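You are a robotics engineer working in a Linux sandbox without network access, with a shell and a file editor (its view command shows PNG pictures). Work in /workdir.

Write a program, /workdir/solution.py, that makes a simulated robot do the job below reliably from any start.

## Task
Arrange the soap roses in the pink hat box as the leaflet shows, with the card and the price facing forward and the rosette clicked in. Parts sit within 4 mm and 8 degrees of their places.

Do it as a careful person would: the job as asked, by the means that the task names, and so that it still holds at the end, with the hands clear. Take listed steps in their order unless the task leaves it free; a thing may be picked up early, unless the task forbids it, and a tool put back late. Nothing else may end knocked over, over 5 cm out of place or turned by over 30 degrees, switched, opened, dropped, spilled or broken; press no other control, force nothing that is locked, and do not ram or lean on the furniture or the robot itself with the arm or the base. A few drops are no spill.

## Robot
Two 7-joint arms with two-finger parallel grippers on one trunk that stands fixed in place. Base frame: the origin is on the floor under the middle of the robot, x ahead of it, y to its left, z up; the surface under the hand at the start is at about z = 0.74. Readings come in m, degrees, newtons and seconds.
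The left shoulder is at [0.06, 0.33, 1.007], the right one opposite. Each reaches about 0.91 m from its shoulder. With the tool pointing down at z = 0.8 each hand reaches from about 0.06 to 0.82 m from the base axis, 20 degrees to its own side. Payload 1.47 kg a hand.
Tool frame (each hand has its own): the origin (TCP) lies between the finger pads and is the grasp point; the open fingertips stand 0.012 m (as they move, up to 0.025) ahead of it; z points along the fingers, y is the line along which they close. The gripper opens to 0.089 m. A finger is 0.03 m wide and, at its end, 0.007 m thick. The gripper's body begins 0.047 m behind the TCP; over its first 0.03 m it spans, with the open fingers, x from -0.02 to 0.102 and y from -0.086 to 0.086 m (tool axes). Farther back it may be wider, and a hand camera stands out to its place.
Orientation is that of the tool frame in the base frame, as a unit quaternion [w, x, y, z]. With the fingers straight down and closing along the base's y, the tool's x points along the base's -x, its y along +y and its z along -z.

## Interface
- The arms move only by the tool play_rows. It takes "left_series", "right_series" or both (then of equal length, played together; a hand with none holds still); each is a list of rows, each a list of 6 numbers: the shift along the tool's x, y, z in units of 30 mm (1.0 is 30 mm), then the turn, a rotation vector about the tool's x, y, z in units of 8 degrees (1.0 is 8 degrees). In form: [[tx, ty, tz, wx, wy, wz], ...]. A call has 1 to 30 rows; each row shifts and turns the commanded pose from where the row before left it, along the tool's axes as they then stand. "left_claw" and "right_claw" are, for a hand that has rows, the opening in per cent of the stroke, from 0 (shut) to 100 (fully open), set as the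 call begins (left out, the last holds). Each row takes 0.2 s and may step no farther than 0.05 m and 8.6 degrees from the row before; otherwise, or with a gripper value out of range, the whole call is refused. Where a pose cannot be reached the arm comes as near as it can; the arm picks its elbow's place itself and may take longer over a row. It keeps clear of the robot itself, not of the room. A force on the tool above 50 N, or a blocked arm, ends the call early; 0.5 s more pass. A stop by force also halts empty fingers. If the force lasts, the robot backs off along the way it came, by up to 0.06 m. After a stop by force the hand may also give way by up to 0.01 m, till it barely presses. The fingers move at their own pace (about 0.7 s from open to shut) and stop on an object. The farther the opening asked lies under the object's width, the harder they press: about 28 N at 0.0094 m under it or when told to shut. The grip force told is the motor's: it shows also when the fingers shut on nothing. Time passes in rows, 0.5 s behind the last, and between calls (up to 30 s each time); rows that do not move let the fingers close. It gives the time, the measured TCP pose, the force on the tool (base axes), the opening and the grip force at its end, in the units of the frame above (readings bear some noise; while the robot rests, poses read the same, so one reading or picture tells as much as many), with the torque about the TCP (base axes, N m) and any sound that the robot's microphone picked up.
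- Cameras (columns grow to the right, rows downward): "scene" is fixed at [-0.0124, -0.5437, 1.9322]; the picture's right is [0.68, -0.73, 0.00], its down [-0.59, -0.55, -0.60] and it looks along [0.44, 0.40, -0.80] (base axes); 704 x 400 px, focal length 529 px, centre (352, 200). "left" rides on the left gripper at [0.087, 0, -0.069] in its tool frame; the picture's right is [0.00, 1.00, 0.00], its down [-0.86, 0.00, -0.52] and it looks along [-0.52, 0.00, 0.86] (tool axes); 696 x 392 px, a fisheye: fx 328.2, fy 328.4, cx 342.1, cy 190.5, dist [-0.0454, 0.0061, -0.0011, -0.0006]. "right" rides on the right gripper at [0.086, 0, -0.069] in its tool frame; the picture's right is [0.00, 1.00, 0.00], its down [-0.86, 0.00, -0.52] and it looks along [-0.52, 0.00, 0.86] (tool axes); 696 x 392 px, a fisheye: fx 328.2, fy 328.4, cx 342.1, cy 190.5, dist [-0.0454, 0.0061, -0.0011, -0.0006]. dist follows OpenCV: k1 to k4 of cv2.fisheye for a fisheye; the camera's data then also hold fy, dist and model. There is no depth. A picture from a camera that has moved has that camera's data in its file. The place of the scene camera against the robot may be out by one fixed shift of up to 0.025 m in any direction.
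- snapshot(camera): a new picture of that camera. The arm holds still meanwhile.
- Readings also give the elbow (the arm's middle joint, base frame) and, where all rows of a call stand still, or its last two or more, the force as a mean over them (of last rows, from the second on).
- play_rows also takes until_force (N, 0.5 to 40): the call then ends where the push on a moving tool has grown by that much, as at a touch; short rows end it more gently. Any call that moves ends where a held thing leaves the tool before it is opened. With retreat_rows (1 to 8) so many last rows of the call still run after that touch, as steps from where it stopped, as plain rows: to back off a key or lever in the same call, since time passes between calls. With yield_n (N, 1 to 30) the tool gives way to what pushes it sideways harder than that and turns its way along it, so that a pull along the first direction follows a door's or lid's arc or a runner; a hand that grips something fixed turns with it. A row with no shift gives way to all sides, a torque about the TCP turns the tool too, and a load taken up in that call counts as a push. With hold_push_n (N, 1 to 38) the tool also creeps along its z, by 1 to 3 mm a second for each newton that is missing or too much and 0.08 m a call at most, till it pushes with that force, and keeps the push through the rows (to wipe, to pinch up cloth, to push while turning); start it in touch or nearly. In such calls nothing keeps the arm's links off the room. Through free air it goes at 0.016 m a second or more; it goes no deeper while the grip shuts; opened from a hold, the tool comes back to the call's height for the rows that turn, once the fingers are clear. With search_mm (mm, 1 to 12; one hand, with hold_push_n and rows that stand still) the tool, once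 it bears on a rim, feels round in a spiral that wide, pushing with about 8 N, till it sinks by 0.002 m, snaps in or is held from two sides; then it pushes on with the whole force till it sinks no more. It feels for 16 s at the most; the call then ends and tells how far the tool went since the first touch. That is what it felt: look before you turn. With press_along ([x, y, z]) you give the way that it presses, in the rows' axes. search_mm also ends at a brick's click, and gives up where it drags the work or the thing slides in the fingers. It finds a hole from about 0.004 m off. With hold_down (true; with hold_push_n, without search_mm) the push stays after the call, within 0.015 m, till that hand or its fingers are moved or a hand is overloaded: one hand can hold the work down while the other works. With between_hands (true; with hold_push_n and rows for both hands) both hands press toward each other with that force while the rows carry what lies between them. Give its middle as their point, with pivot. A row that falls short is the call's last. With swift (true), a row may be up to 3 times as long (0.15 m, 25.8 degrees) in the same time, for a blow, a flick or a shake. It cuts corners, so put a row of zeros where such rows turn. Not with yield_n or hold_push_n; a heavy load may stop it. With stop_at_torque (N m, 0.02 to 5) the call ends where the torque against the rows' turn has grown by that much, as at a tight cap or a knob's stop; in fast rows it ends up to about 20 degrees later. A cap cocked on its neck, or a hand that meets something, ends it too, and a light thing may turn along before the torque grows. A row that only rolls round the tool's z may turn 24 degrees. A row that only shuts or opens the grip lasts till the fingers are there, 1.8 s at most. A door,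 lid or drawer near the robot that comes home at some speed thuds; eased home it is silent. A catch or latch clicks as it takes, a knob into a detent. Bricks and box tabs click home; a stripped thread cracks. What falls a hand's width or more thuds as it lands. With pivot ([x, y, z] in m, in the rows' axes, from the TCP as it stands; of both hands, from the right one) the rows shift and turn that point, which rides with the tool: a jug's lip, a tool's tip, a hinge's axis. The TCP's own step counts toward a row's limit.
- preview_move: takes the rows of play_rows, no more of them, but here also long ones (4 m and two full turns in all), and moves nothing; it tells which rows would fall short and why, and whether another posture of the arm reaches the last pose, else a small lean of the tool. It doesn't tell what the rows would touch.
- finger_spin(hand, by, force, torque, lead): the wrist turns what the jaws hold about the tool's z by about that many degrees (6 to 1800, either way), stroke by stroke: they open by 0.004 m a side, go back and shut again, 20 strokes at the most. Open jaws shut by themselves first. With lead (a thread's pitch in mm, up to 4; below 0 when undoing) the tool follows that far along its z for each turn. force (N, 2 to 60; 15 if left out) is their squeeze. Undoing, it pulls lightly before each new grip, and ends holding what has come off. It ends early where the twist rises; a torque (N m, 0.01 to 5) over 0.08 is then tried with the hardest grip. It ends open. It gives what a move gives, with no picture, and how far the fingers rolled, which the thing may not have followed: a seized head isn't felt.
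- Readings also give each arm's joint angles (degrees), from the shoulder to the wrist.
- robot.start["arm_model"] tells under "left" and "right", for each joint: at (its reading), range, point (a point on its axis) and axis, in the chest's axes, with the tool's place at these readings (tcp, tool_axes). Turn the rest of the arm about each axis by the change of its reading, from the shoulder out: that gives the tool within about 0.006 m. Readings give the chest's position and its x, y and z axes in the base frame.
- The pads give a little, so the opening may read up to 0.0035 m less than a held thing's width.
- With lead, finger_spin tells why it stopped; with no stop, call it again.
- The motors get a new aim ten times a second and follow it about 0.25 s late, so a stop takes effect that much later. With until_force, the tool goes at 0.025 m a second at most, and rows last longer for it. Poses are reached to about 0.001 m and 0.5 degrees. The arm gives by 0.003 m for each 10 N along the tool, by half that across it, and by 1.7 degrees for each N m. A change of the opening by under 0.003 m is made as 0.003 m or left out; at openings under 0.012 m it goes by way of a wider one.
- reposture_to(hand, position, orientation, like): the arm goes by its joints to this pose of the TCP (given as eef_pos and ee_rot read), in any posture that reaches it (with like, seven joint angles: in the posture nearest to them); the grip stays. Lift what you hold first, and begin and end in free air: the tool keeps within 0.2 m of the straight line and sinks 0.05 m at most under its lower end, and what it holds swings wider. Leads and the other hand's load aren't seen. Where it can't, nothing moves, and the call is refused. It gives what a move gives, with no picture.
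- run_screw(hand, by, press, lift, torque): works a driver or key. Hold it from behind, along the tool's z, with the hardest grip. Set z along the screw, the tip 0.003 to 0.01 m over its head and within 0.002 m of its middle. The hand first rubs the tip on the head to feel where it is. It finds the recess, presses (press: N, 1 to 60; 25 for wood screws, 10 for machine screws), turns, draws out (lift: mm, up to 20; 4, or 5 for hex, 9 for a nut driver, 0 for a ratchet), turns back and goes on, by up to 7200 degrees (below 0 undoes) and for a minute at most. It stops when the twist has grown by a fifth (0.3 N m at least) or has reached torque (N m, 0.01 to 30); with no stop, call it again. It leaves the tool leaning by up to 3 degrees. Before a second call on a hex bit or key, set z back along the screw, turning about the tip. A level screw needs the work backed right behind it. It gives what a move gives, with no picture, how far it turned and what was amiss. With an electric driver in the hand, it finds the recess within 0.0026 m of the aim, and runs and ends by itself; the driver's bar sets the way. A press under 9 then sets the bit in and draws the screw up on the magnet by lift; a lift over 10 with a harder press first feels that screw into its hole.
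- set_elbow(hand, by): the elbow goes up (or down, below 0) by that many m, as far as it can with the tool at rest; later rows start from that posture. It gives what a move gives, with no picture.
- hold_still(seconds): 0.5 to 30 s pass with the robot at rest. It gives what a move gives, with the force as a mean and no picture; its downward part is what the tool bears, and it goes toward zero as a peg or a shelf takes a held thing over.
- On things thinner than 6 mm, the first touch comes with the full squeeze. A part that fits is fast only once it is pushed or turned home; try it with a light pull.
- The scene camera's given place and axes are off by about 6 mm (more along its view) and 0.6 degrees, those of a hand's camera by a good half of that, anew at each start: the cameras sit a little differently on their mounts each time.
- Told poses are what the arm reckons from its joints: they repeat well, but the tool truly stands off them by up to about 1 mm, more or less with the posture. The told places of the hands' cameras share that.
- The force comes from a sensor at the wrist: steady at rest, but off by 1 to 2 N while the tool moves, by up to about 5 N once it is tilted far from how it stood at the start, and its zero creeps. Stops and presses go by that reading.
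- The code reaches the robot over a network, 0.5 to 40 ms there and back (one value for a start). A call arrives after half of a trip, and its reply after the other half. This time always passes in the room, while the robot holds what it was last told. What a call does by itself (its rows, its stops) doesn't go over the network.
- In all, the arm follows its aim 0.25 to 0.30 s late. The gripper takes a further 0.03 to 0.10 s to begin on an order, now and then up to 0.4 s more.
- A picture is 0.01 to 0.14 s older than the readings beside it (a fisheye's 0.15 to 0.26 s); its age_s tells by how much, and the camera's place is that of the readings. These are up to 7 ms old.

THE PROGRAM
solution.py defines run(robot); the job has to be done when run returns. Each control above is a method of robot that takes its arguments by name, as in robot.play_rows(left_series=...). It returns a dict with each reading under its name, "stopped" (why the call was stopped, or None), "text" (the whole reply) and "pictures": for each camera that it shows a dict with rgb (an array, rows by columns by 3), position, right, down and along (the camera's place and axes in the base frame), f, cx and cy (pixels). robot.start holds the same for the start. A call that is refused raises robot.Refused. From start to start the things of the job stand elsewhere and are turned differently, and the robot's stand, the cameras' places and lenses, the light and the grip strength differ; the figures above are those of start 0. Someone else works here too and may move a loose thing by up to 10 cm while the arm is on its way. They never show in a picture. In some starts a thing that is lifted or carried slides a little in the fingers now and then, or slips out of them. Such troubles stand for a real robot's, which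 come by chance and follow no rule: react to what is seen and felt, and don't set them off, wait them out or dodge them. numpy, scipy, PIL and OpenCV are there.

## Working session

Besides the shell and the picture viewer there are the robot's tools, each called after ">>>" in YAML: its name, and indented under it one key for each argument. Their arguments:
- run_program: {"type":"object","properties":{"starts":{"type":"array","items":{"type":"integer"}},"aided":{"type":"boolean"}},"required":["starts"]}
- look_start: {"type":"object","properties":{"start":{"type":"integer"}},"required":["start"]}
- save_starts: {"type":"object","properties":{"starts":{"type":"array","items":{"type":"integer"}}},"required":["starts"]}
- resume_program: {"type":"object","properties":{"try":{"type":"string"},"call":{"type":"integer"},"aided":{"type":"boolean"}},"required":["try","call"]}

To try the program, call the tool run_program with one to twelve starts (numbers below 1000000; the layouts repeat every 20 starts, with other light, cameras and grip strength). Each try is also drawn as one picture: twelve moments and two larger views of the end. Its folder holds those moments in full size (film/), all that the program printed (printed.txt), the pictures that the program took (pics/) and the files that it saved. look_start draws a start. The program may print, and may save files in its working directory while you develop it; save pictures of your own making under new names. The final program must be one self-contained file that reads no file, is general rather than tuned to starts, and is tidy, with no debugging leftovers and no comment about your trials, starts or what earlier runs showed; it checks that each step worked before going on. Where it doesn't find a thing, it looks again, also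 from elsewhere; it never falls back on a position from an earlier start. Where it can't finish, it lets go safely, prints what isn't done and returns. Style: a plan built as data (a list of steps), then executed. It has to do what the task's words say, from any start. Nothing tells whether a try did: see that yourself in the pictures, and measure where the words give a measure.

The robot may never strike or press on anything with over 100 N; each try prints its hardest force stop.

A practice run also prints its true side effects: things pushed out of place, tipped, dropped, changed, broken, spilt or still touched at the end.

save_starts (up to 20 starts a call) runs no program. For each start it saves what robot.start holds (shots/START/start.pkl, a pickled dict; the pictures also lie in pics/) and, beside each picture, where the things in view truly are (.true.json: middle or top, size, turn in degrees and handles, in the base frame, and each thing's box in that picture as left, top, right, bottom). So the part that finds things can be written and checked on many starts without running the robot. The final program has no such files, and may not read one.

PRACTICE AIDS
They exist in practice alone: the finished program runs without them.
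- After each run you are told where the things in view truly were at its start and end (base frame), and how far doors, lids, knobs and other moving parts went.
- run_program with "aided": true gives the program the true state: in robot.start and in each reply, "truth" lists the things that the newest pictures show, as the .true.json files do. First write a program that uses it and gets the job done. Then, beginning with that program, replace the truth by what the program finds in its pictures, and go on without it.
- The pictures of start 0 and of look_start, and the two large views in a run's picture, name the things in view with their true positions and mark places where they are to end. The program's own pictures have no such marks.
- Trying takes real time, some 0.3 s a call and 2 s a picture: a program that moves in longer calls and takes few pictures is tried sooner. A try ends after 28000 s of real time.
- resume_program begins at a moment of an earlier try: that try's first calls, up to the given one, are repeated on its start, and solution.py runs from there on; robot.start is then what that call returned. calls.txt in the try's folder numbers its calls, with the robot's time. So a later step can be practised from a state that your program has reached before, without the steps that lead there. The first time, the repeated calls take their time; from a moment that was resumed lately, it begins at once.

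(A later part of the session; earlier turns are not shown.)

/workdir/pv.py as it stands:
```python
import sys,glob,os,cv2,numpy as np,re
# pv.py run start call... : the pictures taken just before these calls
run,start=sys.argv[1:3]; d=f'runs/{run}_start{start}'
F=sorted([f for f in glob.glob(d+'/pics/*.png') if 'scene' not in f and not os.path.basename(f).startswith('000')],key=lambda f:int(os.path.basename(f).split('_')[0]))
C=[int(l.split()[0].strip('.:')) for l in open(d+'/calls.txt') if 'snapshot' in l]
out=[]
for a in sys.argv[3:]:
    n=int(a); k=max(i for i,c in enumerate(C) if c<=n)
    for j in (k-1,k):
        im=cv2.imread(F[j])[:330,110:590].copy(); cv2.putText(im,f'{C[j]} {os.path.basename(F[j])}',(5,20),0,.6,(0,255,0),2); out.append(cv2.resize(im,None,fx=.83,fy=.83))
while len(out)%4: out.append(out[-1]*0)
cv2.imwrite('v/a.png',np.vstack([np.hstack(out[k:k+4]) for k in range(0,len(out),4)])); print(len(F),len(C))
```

```bash
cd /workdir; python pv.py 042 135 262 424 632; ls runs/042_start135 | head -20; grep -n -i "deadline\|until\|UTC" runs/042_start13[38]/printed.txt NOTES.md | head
```

```text
166 166
audit.jpg
calls.txt
film
film.png
fit_0161_1.jpg
fit_0161_1.pkl
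fit_0378_2.jpg
fit_0378_2.pkl
fit_0402_3.jpg
fit_0402_3.pkl
fit_0413_4.jpg
fit_0413_4.pkl
fit_0424_5.jpg
fit_0424_5.pkl
fit_0628_6.jpg
fit_0628_6.pkl
log.txt
pics
printed.txt
solution.py
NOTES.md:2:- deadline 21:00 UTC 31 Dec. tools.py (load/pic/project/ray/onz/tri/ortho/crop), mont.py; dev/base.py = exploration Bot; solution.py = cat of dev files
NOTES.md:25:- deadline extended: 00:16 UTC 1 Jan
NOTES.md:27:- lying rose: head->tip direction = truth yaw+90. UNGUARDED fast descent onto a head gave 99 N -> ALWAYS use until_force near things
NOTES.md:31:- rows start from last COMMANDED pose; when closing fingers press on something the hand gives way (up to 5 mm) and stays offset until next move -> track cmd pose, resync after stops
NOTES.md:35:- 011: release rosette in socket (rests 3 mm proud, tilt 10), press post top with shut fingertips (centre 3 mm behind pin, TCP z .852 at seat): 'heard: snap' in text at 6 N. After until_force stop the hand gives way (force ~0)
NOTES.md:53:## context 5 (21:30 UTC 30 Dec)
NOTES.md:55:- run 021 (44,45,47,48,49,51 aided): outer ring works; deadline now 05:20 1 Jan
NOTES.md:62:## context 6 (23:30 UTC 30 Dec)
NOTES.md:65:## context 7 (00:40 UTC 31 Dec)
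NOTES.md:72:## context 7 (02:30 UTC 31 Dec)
```

View /workdir/v/a.png

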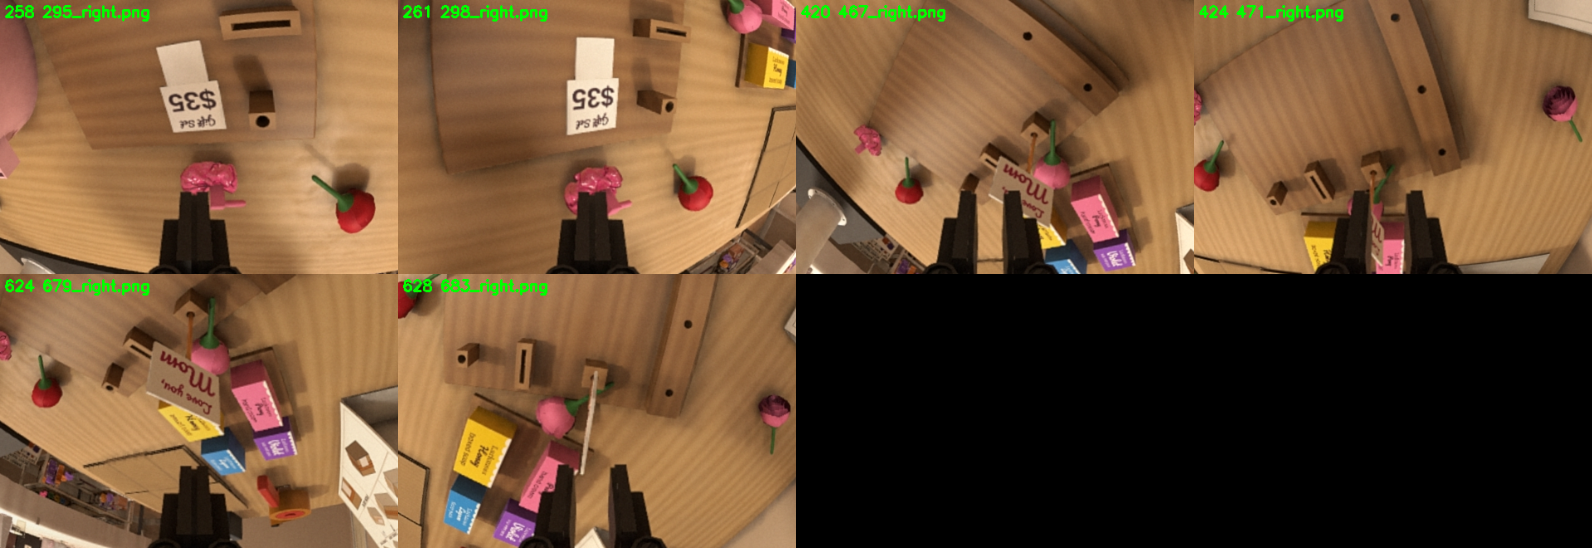

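```bash
cd /workdir; ./lg.sh 042 138 685 710 | cut -c1-250;  ./lg.sh 042 138 799 830 | cut -c1-250; cat src/32_loose.py | sed -n 60,145p; diff src_v41/70_job.py src/70_job.py | head -20
```

```text
[685 964s 1193r] STOCK 
[685 964s 1193r] wall 0.5900000000000001
[685 964s 1193r] edge 0.19000000000000003
[685 964s 1195r] PLAN card [0. 0.] (([ 0.5976, -0.46 , 0.7484]), 'lying', 'right', 'stick', 0.016, (5.6))
[701 1014s 1229r] fit fit_0701_3.jpg line at [ 0.5964 -0.4608 0.7465] moved [-2. -0.2 1.3] [-1.2 -1.2 -2.2] match [[0.99, 0.99, 0.95], [0.5, 0.87, 0.81]] true-est pink soap rose [-67.4 37.8 9.5]
[705 1023s 1236r] stop: play_rows the force on the tool changed by as much None [0.3, 0.2, -0.4] [1.5, -0.1, -0.5]
[705 1023s 1236r] slide right 4 to [ 0.5207 -0.462 0.7653] short 5.0 ang 0.2
[706 1024s 1237r] stop: play_rows the force on the tool changed by as much None [0.3, 0.0, -0.4] [1.7, -0.1, -0.3]
[706 1024s 1237r] slide right 4 to [ 0.5207 -0.462 0.7653] short 5.1 ang 0.2
[707 1025s 1238r] !! card in the tube: the fingers met something at the card
[799 1134s 1380r] STOCK 
[799 1134s 1381r] wall 0.5900000000000001
[799 1134s 1381r] edge 0.19000000000000003
[799 1134s 1382r] PLAN card [0. 0.] (([ 0.5974, -0.4603, 0.748 ]), 'lying', 'right', 'stick', 0.016, (9.8))
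[822 1198s 1424r] fit fit_0822_4.jpg line at [ 0.5955 -0.4608 0.7474] moved [-0.7 -0.3 2. ] [-0.5 -1.1 -0.9] match [[0.97, 0.98, 0.95], [0.88, 0.36, 0.77]] true-est pink soap rose [-65.5 37.8 9.6]
[824 1202s 1427r] stop: play_rows the force on the tool changed by as much None [0.5, -0.2, -0.4] [1.6, 0.2, -0.3]
[824 1202s 1427r] slide right 4 to [ 0.5149 -0.468 0.7665] short 8.5 ang 0.4
[825 1203s 1428r] stop: play_rows the force on the tool changed by as much None [0.4, -0.2, -0.3] [1.0, 0.3, 0.5]
[825 1203s 1428r] slide right 4 to [ 0.5149 -0.468 0.7665] short 8.3 ang 0.4
[826 1205s 1429r] !! card in the tube: the fingers met something at the card
    found = [lying_rose(views, colour, head) for head in guesses if (views := nearest_views(pictures, head, 4))]
    for head, score in blobs(pictures, colour, TABLE + 0.075, 0.019):
        inside, beside, under = [emptiness(pictures, head + ring(r, 12, z)).mean() for r, z in ((0.01, 0), (0.03, 0), (0.014, -0.036))]
        found.append(Thing('rose', frame(head - 0.026 * Z, axes(-Z, X)), colour, (score + 1 - inside) / 2 * beside * under))
    return found


def find_rosette(pictures):
    found = []
    for middle, score in blobs(pictures, 'satin', TABLE + 0.02, 0.023):
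        score *= vote(pictures, 'pink', middle + ring(0.012, 12)).mean() * emptiness(pictures, middle + ring(0.04, 12)).mean()
        if score > 0.2 and (views := nearest_views(pictures, middle, 4)):
            score *= 1 - 0.8 * ramp(stem_from(views, middle)[1], 0.2, 0.5)
        found.append(Thing('rosette', frame(middle + 0.022 * Z, axes(X, -Z)), score=score))
    return found


def find_sheets(pictures, kind, z, width):
    """The upright sheets of paper with this width and their middle at this height."""
    step = 0.0025
    points, fronts = table_grid(z, step), heading(np.arange(90, 270, 10.0))
    shade, cells = vote(pictures, 'paper', points), level_grid(0, width, step)
    scores = []
    for front in fronts:
        ahead, aside = np.abs(cells @ front), np.abs(cells @ np.cross(Z, front)) / width
        scores.append(spread(shade, (ahead < 0.002) & (aside < 0.45))
                      - spread(shade, (np.abs(ahead - 0.01) < 0.003) & (aside < 0.45))
                      - spread(shade, (ahead < 0.002) & (np.abs(aside - 0.72) < 0.15)) / 2)
    best, way = np.max(scores, 0), np.argmax(scores, 0)
    found = []
    for cell in peaks(best, 0.25, 0.02 / step):
        pose = frame(points[cell], axes(-Z, fronts[way[cell]]))
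        face = grid([0], np.array([-0.35, 0, 0.35]) * width, [-0.008, 0, 0.008])
        beside = np.r_[face + 0.02 * X, face - 0.02 * X, face - 0.035 * Z]
        score = best[cell] * emptiness(pictures, carry(pose, beside)).mean() ** 2
        found.append(Thing(kind, pose, score=score * vote(pictures, 'paper', carry(pose, face)).mean()))
    return found


def lying_sheet(pictures, kind, middle):
    """The sheet that lies or leans with its face near this point."""
    def best(starts, slack, step, rounds):
        sights = [Sight(Thing(kind, start).coats, pictures, start @ offset, step=step) for start in starts]
        fits = [(sight.fit(start @ offset, slack, start, rounds), sight) for start, sight in zip(starts, sights)]
        return max(fits, key=lambda fit: fit[1].match(fit[0]).mean())

    offset = frame(-0.012 * Z if kind == 'price' else 0 * Z)
    pose, _ = best([frame(middle, axes(way, Z)) for way in ring(1, 8)], [0.005, 0.004, 0.004, 0.2, 0.1, 0.05], 0.001, 10)
    pose, sight = best([pose @ inverse(offset) @ frame(R=turn(X, by)) for by in (0, 180)], [0.003] * 3 + [0.08] * 3, 0.0005, 20)
    shown, other = [sight.sums(layer, pose[None])[:, 0].sum() for layer in ('shown', 'other')]
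    alone = 1 - vote(pictures, 'white', carry(pose @ SOLIDS[kind][0].pose, ring(0.048, 16)[:, ::-1])).mean()
    white = vote(pictures, 'white', carry(pose, level_grid(0, 0.016, 0.002)[..., ::-1])).mean()
    lowest = min(carry(pose, body)[:, 2].min() for coat in sight.coats for body in coat.bodies)
    rests = -0.015 < lowest - TABLE < 0.05 and (pose[0, 3] > 0.24 or abs(pose[2, 3] - TABLE) < 0.008 and abs(pose[2, 0]) > 0.95)
    signs = [ramp(shown / (shown + other + 1), 0.75, 0.9), ramp(shown / len(pictures), 600, 1100), ramp(alone, 0.5, 0.9),
             ramp(white, 0.25, 0.45), ramp(abs(pose[2, 0]), 0.3, 0.7), rests]
    return Thing(kind, pose, score=0.6 * np.prod(signs))


def find_lying_sheets(pictures, kind, near=None):
    guesses = []
    for middle, _ in sorted(blobs(pictures, 'white', TABLE + 0.004, 0.024) + blobs(pictures, 'white', TABLE + 0.025, 0.024), key=lambda blob: -blob[1]):
        around = middle * [1, 1, 0] + ring(0.06, 16, TABLE)
        on_bench = (vote(pictures, 'wood', around) * (around[:, 0] > 0.19)).mean() > 0.3 and 0.17 < middle[0] < 0.76 and abs(middle[1]) < 0.54
        if on_bench and (near is None or norm(middle - near) < 0.16) and all(norm((middle - other)[:2]) > 0.03 for other in guesses):
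            guesses.append(middle)
    return [lying_sheet(views, kind, middle) for middle in guesses if (views := nearest_views(pictures, middle, 3))]


def find_boards(pictures, standing):
    """The bodies of the wooden boards, found by their holes and by the things that stand in them."""
    step = 0.002
    points = table_grid(TABLE + RACKS - 0.002, step)
    spots = cv2.dilate(vote(pictures, 'hole', points).astype(np.float32), disc(1))
    for thing in standing:
        spots = np.maximum(spots, ramp(norm((points - thing.at)[..., :2]), 0.01, 0.003))
    bodies = []
    for holes, parts in BOARDS:
        turns = [turn(Z, degrees) for degrees in range(-15, 16)]
        scores = (gather(spots, holes @ R.T, step) for R in turns)
        best, cell, k = max((score.max(), score.argmax(), k) for k, score in enumerate(scores))
        if best > 0.4 * len(holes):
            pose = frame(np.r_[points.reshape(-1, 3)[cell, :2], TABLE], turns[k])
            bodies += [Solid(pose @ part.pose, part.half) for part in parts]
            spots = spots * (bodies[-len(parts)].distance(points) > RACKS)
    return bodies
19c19,20
<               'faces': [0.002, 0.0012, 0.002, 0.012, 0.05, 0.005], 'plate': [0.002, 0.0004, 0.002, 0.004, 0.05, 0.004]}
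---
>               'faces': [0.002, 0.0012, 0.002, 0.012, 0.05, 0.005], 'plate': [0.002, 0.0004, 0.002, 0.004, 0.05, 0.004],
>               'stick': [0.002, 0.0007, 0.001, 0.1, 0.03, 0.02]}
156c157
<             if thing.upright and self.scene.level(thing.at) == TABLE or thing.at[0] > 0.87 or abs(thing.at[1]) > 0.54:
---
>             if thing.upright and not self.scene.on_board(thing.at) or thing.at[0] > 0.87 or abs(thing.at[1]) > 0.54:
197c198
<             if thing.kind in SHEETS and not holder:
---
>             if thing.kind in SHEETS and thing.held != LAST_GRIPS[thing.kind].part:
276c277
<     def plan_take(self, arm, thing, grip, room=0.0005):
---
>     def plan_take(self, arm, thing, grip, spare=0.0):
282c283
<         spheres = gripper_balls(grip.opened)
---
```

```bash
cd /workdir; cp -r src src_v42; cat ed.py; cat src/17_things.py; grep -n "'lit'\|edge\b\|heading(" src/*.py | cut -c1-170
```

```text
def sub(p,*pairs):
    s=open(p).read()
    for a,b in zip(pairs[::2],pairs[1::2]):
        assert a in s,(p,a)
        s=s.replace(a,b)
    open(p,'w').write(s)
def between(p,a,b,new):
    s=open(p).read(); i=s.index(a); j=s.index(b,i) if b else len(s)
    open(p,'w').write(s[:i]+new+s[j:])
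# ---------------------------------------------------------------- the things' shapes
# A loose thing's z axis points to the end that goes into its place, its x axis out of its face.

def lathe(*profile):
    """The corners of a convex body round the z axis, from its radii and their heights."""
    return np.concatenate([ring(radius, 12, z) for radius, z in profile])


def price_end(grown):
    """The part of the price that stands out of the fingers, grown by this much at its edges."""
    return [grid([-0.0008, 0.0008], [-half - grown, half + grown], [0.008, end + grown]) for half, end in ((0.021, 0.028), (0.015, 0.058))]


@dataclass
class Coat:
    """Convex bodies of one colour. Pixels of the hiding colours tell nothing about them."""
    colour: str
    bodies: list
    weight: float = 1.0
    hiding: tuple = ()


@dataclass
class Solid:
    """A block with these half sizes; with two of them, a cylinder's radius and half height."""
    pose: np.ndarray
    half: tuple

    def distance(self, points):
        p = np.abs((points - self.pose[:3, 3]) @ self.pose[:3, :3])
        if len(self.half) == 2:
            p = np.stack([np.hypot(p[..., 0], p[..., 1]), p[..., 2]], -1)
        p = p - self.half
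        return norm(np.maximum(p, 0)) + np.minimum(p.max(-1), 0)

    def balls(self, pose):
        """Spheres that fill it, in the frame in which its thing has this pose."""
        half = np.r_[self.half[0], self.half][-3:]
        radius = max(half.min(), 0.005)
        filling = balls(radius, *[np.linspace(-1, 1, int(np.ceil(h / radius))) * max(h - radius, 0) for h in half])
        return carry_balls(pose @ self.pose, filling)


def rod(radius, low, high):
    return Solid(frame((low + high) / 2 * Z), (radius, (high - low) / 2))


def block(*ranges):
    return Solid(frame(np.mean(ranges, 1)), tuple(np.ptp(ranges, axis=1) / 2))


def balls(radius, *ranges):
    """Spheres on a grid, each a row of x, y, z and radius."""
    return grid(*ranges, [radius])


def carry_balls(T, spheres):
    return np.c_[carry(T, spheres[:, :3]), spheres[:, 3]]


SHEETS = ('card', 'price')
STEM = [lathe((0.0025, 0.0), (0.0025, 0.0395), (0.0012, 0.041)), lathe((0.0026, 0.002), (0.0055, -0.004))]
HEAD = [lathe((0.008, -0.008), (0.0165, -0.014), (0.0195, -0.023), (0.0185, -0.034), (0.013, -0.040))]
POST = [grid([-0.0027, 0.014], [-0.0045, 0.0045], [-0.005, 0.005]), lathe((0.003, 0.005), (0.003, 0.0205), (0.0014, 0.0225))]
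SATIN = [lathe((0.016, 0.0125), (0.0246, 0.019), (0.0246, 0.0255), (0.013, 0.032))[:, ::-1] - 0.0055 * Z]
CARD = [grid([-0.001, 0.001], [-0.028, 0.028], [-0.019, 0.019])]
STICK = [lathe((0.0013, 0.022), (0.0013, 0.095))]
PRICE = [grid([-0.0008, 0.0008], [-0.021, 0.021], [-0.014, 0.028])]
TAB = [grid([-0.0008, 0.0008], [-0.015, 0.015], [0.028, 0.058])]

SOLIDS = {
    'box': [rod(BOX_RADIUS + 0.002, TABLE - FOAM, RIM), block((0.095, 0.114), (-0.05, -0.03), (-0.022, 0.006)),
            block((0.088, 0.106), (0.027, 0.066), (-0.022, 0.006))],
    'riser': [rod(RISER_RADIUS, -RISER_HEIGHT, 0), rod(0.008, 0, TUBE)],
    'rose': [rod(0.02, -0.039, -0.008), rod(0.003, -0.008, 0.041)],
    'rosette': [Solid(frame([0.023, 0, -0.0055], axes(X, Z)), (0.024, 0.008)), block((-0.003, 0.015), (-0.005, 0.005), (-0.005, 0.022))],
    'price': [block((-0.001, 0.001), (-0.021, 0.021), (-0.014, 0.058))],
    'card': [block((-0.001, 0.001), (-0.028, 0.028), (-0.019, 0.019)), rod(0.002, 0.019, 0.097)],
}

# The two wooden boards that the parts come on: their holes as seen from above, and their bodies.
PLATE = block((-0.131, 0.131), (-0.1, 0.1), (0, 0.008))
RACK_ROWS, RACK_HOLES = 0.0673 * np.array([1.5, 0.5, -0.5, -1.5]), 0.0673 * np.array([-1, 0, 1])
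RACK_BARS = [block((x - 0.0155, x + 0.0155), (-0.093, 0.093), (0, RACKS)) for x in RACK_ROWS]
HOLDERS = np.array([[0.030, -0.065, 0], [-0.035, -0.062, 0], [-0.094, -0.061, 0]])
BOARDS = [(grid(RACK_ROWS, RACK_HOLES, [0]), [PLATE, *RACK_BARS]),
          (np.r_[grid(RACK_ROWS[:1], RACK_HOLES, [0]), HOLDERS],
           [PLATE, RACK_BARS[0], *[Solid(frame(at + RACKS / 2 * Z), (0.009, y, RACKS / 2)) for at, y in zip(HOLDERS, (0.009, 0.02, 0.009))]])]


@dataclass(eq=False)
class Thing:
    kind: str
    pose: np.ndarray
    colour: str = ''
    score: float = 0.0
    place: object = None
    retries: int = 0
    held: str = ''

    @property
    def at(self):
        return self.pose[:3, 3]

    @property
    def upright(self):
        return self.kind == 'riser' or bool(self.pose[2, 2] < -0.9)

    @property
    def name(self):
        return f'{self.colour} {self.kind}'.strip()

    @property
    def solids(self):
        return [Solid(self.pose @ solid.pose, solid.half) for solid in SOLIDS[self.kind]]

    @property
    def coats(self):
        if self.kind == 'rose' and self.held == 'head':
            return [Coat('stem', STEM)]
        if self.kind == 'rose' and (self.held or self.upright):
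            return [Coat(self.colour, HEAD, 0.15)]
        if self.kind == 'rose':
            return [Coat('stem', STEM, 1.0, (self.colour,)), Coat(self.colour, HEAD, 0.25, ('stem',))]
        if self.kind == 'rosette':
            bodies = [body * [1, 0.7 if self.held else 1, 1] for body in POST + SATIN]
            return [Coat('satin' if self.held else 'post', bodies[:2]), Coat('satin', bodies, 0.6)]
        if self.held == 'faces':
            return [Coat('white', CARD, 0.02, ('satin',)), Coat('line', STICK)]
        if self.held == 'plate':
            # Only its edges count, so that white things behind it do not draw it their way.
            return [Coat('white', price_end(grown), weight, ('satin',)) for grown, weight in ((0, 2), (0.003, -1), (-0.003, -1))]
        if self.kind == 'card':
            return [Coat('white', CARD, 1.0, ('satin',))] if self.upright else [Coat('paper', CARD, 1.0, ('satin',)), Coat('line', STICK)]
        return [Coat('white', PRICE if self.upright else PRICE + TAB, 1.0, ('satin',))]
src/10_geo.py:30:def heading(degrees):
src/10_geo.py:93:    return radius * heading(first + np.arange(count) * 360 / count) + z * Z
src/10_geo.py:99:    return np.sqrt(1 - z ** 2)[:, None] * heading(137.508 * np.arange(count)) + z[:, None] * Z
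src/20_pic.py:15:    'lit': lambda l, r, b: np.minimum(np.exp(l) / 1.5, 1),
src/32_loose.py:80:    points, fronts = table_grid(z, step), heading(np.arange(90, 270, 10.0))
src/40_scene.py:15:        self.things, self.boards, self.wall, self.edge = [], [], 0.585, 0.0
src/40_scene.py:28:        """Finds the left wall and the front edge and carves away what shows bare table; tall things lean back like the leaflet."""
src/40_scene.py:30:        light = vote(pictures, 'lit', grid(ahead, np.arange(-0.43, -0.15, 0.01), [TABLE])).reshape(len(ahead), -1).mean(1)
src/40_scene.py:31:        self.edge = ahead[ndimage.gaussian_filter1d(light, 4, order=1).argmax()]
src/40_scene.py:64:                       np.maximum(points[:, 2] - TABLE, self.edge - points[:, 0]), self.wall - points[:, 1]], 0)
src/40_scene.py:73:    def way_to_edge(self, price):
src/40_scene.py:74:        """The stops (x, y, heading) of the lying price till it stands out over the front edge: clear of its neighbours, then top first."""
src/40_scene.py:77:            bend, end = start + aside * heading(facing + 90) - ahead * heading(facing), np.array([self.edge + 0.009, y, 0])
src/40_scene.py:78:            halt = end + stretch * heading(slant)
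src/40_scene.py:85:        points = np.array([middles + ahead * heading(headings) + aside * heading(headings + 90) for ahead, aside in FORK_OUTLINE])
src/40_scene.py:87:        bulk = self.distance((middles + 0.04 * heading(headings) + 0.08 * Z).reshape(-1, 3)).reshape(room.shape)
src/60_grips.py:73:    'rosette': [grip('edge', axes(X, Z), [[0.023, 0, -0.0055]], [0.004, 0.001], range(0, 360, 15), [0, -20, 20], spins(1),
src/70_job.py:701:        """Brings a price that has fallen to where its top stands out over the bench's edge, beside the robot's platform."""
src/70_job.py:716:            self.push_along(arm, price, self.scene.way_to_edge(price))
src/70_job.py:717:        raise Mishap('the price does not come to the edge')
```

```bash
cd /workdir; cat src/20_pic.py; sed -n 1,60p src/32_loose.py
```

```text
# ---------------------------------------------------------------- pictures

def ramp(x, low, high):
    """0 at low, 1 at high, straight in between."""
    return np.clip((x - low) / (high - low), 0, 1)


def band(x, low, high, soft):
    return ramp(x, low - soft, low + soft) * ramp(x, high + soft, high - soft)


# Each takes a pixel's brightness, red and blue (logarithms, the wood's being 0) and gives 0 to 1.
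COLOURS = {
    'wood': lambda l, r, b: band(r + 0.5 * b + 0.08 * l, -0.06, 0.15, 0.02) * band(b, -0.3, 0.15, 0.02) * ramp(l, -1.7, -1.4),
    'lit': lambda l, r, b: np.minimum(np.exp(l) / 1.5, 1),
    'warm': lambda l, r, b: ramp(b, 0.2, 0.0),
    'green': lambda l, r, b: ramp(-r - 0.5 * np.maximum(b, 0), 0.12, 0.42) * ramp(b, 0.3, 0.2),
    'stem': lambda l, r, b: ramp(-r, 0.12, 0.42) * ramp(-b, 0.01, 0.11),
    'foam': lambda l, r, b: ramp(-r, 0.3, 0.45) * band(b, -0.1, 0.2, 0.04),
    'cream': lambda l, r, b: ramp(0.4 * b - r - 0.11 * l, 0.1, 0.16) * band(r, -0.33, 0.04, 0.03) * band(b, -0.1, 0.4, 0.04),
    'pink': lambda l, r, b: ramp(b, 0.2, 0.45) * ramp(r, 0.1, 0.3) * ramp(r - b, 0.45, 0.2),
    'red': lambda l, r, b: ramp(r, 0.35, 0.7) * ramp(r - b, 0.2, 0.45) * ramp(b, 0.0, 0.15),
    'satin': lambda l, r, b: ramp(b, 0.15, 0.4) * ramp(r + b, 0.35, 0.75),
    'paper': lambda l, r, b: ramp(b, 0.08, 0.2) * ramp(r - b, 0.5, 0.3) * ramp(l, -1.3, -1.0),
    'white': lambda l, r, b: ramp(b - r, 0.07, 0.16) * ramp(r + b, 0.34, 0.24) * ramp(r + b, -0.16, -0.08) * ramp(l, -1.3, -1.0),
    'hole': lambda l, r, b: ramp(cv2.morphologyEx(l, cv2.MORPH_BLACKHAT, disc(7)), 0.25, 0.7) * ramp(r, -0.2, -0.1),
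    'dark': lambda l, r, b: ramp(l, -0.95, -1.25) * ramp(r + 0.11 * l, 0, -0.06),
    'box': lambda l, r, b: band(r, -0.07, 0.3, 0.05) * band(b, 0.2, 0.48, 0.05),
}


class Camera:
    """What is learnt about a hand's camera: how it sits on its mount, how far its arm's readings are off, how it shows the wood."""

    def __init__(self):
        self.offset, self.shift = np.eye(4), np.zeros(3)
        self.wood = None


class Picture:
    """A fisheye picture with its place, and maps of how well each pixel fits the job's colours."""

    def __init__(self, data, camera, opening):
        self.rgb, self.camera, self.opening = data['rgb'], camera, opening
        self.maps, self.screen = {}, None
        told = np.column_stack([data['right'], data['down'], data['along']])
        self.told = frame(data['position'], Rotation.from_matrix(told).as_matrix())
        self.focal, self.centre = np.array([data['f'], data['fy']]), np.array([data['cx'], data['cy']])
        self.lens = np.r_[data['dist'][::-1], 1]
        self.size = np.array(self.rgb.shape[1::-1])

    @property
    def pose(self):
        return shifted(self.told, self.camera.shift) @ self.camera.offset

    @property
    def eye(self):
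        return self.pose[:3, 3]

    def project(self, points, pose=None):
        pose = self.pose if pose is None else pose
        v = (points - pose[:3, 3]) @ pose[:3, :3]
        r = np.hypot(v[..., 0], v[..., 1]) + 1e-12
        theta = np.minimum(np.arctan2(r, v[..., 2]), 1.6)
        return v[..., :2] * (theta * np.polyval(self.lens, theta ** 2) / r)[..., None] * self.focal + self.centre

    def rays(self, pixels):
        xy = (np.asarray(pixels, float) - self.centre) / self.focal
        r = theta = norm(xy) + 1e-12
        for _ in range(6):
            theta = r / np.polyval(self.lens, np.minimum(theta, 1.6) ** 2)
        v = np.concatenate([xy * (np.sin(theta) / r)[..., None], np.cos(theta)[..., None]], -1)
        return v @ self.pose[:3, :3].T

    def on_level(self, pixels, z):
        rays = self.rays(pixels)
        return self.eye + rays * ((z - self.eye[2]) / np.minimum(rays[..., 2], -1e-3))[..., None]

    def hides(self, points):
        """Which of the points lie behind the screen, a drum as wide as the box, given by the middle of its top."""
        sight, off = self.eye - points, (self.screen - points)[..., :2]
        below = (self.screen[2] - points[..., 2]) / np.maximum(sight[..., 2], 1e-3)
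        share = np.clip((off * sight[..., :2]).sum(-1) / (norm(sight[..., :2]) ** 2 + 1e-9), 0, below)
        return (below > 0) & (norm(off - share[..., None] * sight[..., :2]) < BOX_RADIUS)

    def behind(self, screen):
        picture = copy(self)
        picture.screen = screen
        return picture

    def read(self, image, points):
        """The image's values where the points show; 0 outside of it and behind the screen."""
        pixels = self.project(points).astype(np.float32).reshape(-1, 2)
        if self.screen is not None:
            pixels[self.hides(points).ravel()] = -9
        count = len(pixels)
        if not count:
            return np.zeros(points.shape[:-1] + image.shape[2:])
        pixels = np.resize(pixels, (-(-count // 500), 500, 2))
        values = cv2.remap(image, pixels, None, cv2.INTER_LINEAR)
        return values.reshape(-1, *image.shape[2:])[:count].reshape(*points.shape[:-1], *image.shape[2:])

    @property
    def raw_tones(self):
        """Per pixel the logarithms of brightness, red over green and blue over green."""
        r, g, b = np.log(cv2.GaussianBlur(self.rgb.astype(np.float32), (0, 0), 0.8) + 6).transpose(2, 0, 1)
        return np.dstack([np.maximum(np.maximum(r, g), b), r - g, b - g])

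    @property
    def tones(self):
        return self.raw_tones - self.camera.wood

    @cached_property
    def seen(self):
        """1 where the pixel shows the room, 0 at the own fingers and the picture's edges."""
        seen = np.zeros(self.rgb.shape[:2], np.float32)
        cv2.circle(seen, tuple(self.centre.astype(int).tolist()), 325, 1.0, -1)
        seen[:3], seen[-32:] = 0, 0
        for block in finger_blocks(self.opening):
            corners = self.project(grid(*block), CAMERA @ self.camera.offset)
            cv2.fillConvexPoly(seen, cv2.convexHull(corners.astype(np.int32)), 0.0)
        return cv2.erode(seen, np.ones((11, 11)))

    @cached_property
    def bare(self):
        """1 where nothing but wood shows."""
        return cv2.GaussianBlur(self.map('wood'), (0, 0), 1.2)

    def map(self, colour):
        if colour not in self.maps:
            self.maps[colour] = (255 * COLOURS[colour](*self.tones.transpose(2, 0, 1)) * self.seen).astype(np.uint8)
        return self.maps[colour] / np.float32(255)


def learn_wood(camera, pictures):
    """Takes the commonest colour on the table as the camera's reference."""
    table = grid(np.arange(0.25, 0.75, 0.01), np.arange(-0.45, 0.55, 0.01), [TABLE])
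    tones = np.concatenate([p.read(p.raw_tones, table) for p in pictures])
    tones = tones[tones[:, 0] > np.log(60)]
    wood = np.median(tones, 0)
    for _ in range(4):
        wood = np.median(tones[norm(tones[:, 1:] - wood[1:]) < 0.12], 0)
    camera.wood = wood.astype(np.float32)
def emptiness(pictures, points):
    """0 to 1: how surely some picture shows the bare table through the points."""
    best = np.zeros(points.shape[:-1], np.float32)
    for picture in pictures:
        sight = points - picture.eye
        behind = picture.eye + sight * ((TABLE - picture.eye[2]) / np.minimum(sight[..., 2:], -1e-3))
        on_table = (behind[..., 0] > 0.2) & (behind[..., 0] < 0.98) & (np.abs(behind[..., 1] + 0.1) < 0.69)
        best = np.maximum(best, picture.read(picture.bare, points) * on_table)
    return best


def blobs(pictures, colour, z, radius):
    """The middles of round patches of this colour at this height, with their scores."""
    step = 0.004
    points = table_grid(z, step)
    shade = vote(pictures, colour, points)
    score = spread(shade, disc(0.7 * radius / step)) - 0.8 * spread(shade, disc(1.6 * radius / step, 1.25 * radius / step))
    return [(points[cell], score[cell]) for cell in peaks(score, 0.3, 1.2 * radius / step)]


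def head_near(pictures, colour, guess):
    """The middle of a rose's head near the guess, at whatever height, and how well the pictures agree on it."""
    steps = np.arange(-0.021, 0.022, 0.003)
    points = grid(guess[0] + steps, guess[1] + steps, TABLE + np.arange(0.016, 0.1, 0.003))
    scores = []
    for picture in pictures:
        radius, shade = 0.018 * picture.focal[0] / norm(guess - picture.eye), picture.map(colour)
        inside = spread(np.maximum(shade, 0.6 * picture.map('stem')), disc(0.9 * radius))
        scores.append(picture.read(inside - 0.6 * spread(shade, disc(1.4 * radius, 1.1 * radius)), points))
    best = np.argmax(np.sum(scores, 0) - 0.08 * ramp(np.abs(points[:, 2] - TABLE - 0.02), 0, 0.02))
    return points[best], np.median(np.array(scores)[:, best])


def stem_from(pictures, head):
    """The pose of the rose with this head that shows most stem, and how much."""
    ways = sphere(5000)
    ways = ways[head[2] + 0.062 * ways[:, 2] > TABLE]
    stems = head + np.r_[0.022:0.063:0.004, 0.069, 0.074][:, None] * ways[:, None]
    scores = []
    for picture in pictures:
        shade = picture.map('stem')
        ridges = picture.read(cv2.GaussianBlur(shade, (0, 0), 1.0) - cv2.morphologyEx(shade, cv2.MORPH_OPEN, disc(10)), stems)
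        scores.append(ridges[:, :-2].mean(1) - 0.15 * ridges[:, -2:].mean(1))
    best = np.sum(scores, 0).argmax()
    return frame(head + 0.025 * ways[best], axes(ways[best], Z + 1e-3 * X)), np.median(np.array(scores)[:, best])


def lying_rose(pictures, colour, guess):
    head, roundness = head_near(pictures, colour, guess)
    pose, stem = stem_from(pictures, head)
    free = 0.5 + 0.5 * emptiness(pictures, head + ring(0.035, 12)).mean()
    return Thing('rose', pose, colour, max(roundness, 0) * ramp(stem, 0.05, 0.5) * free)


def find_roses(pictures, colour):
    guesses = []
    for head, _ in blobs(pictures, colour, TABLE + 0.022, 0.019) + blobs(pictures, colour, TABLE + 0.05, 0.019):
        if all(norm((head - other)[:2]) > 0.015 for other in guesses):
            guesses.append(head)
    found = [lying_rose(views, colour, head) for head in guesses if (views := nearest_views(pictures, head, 4))]
```

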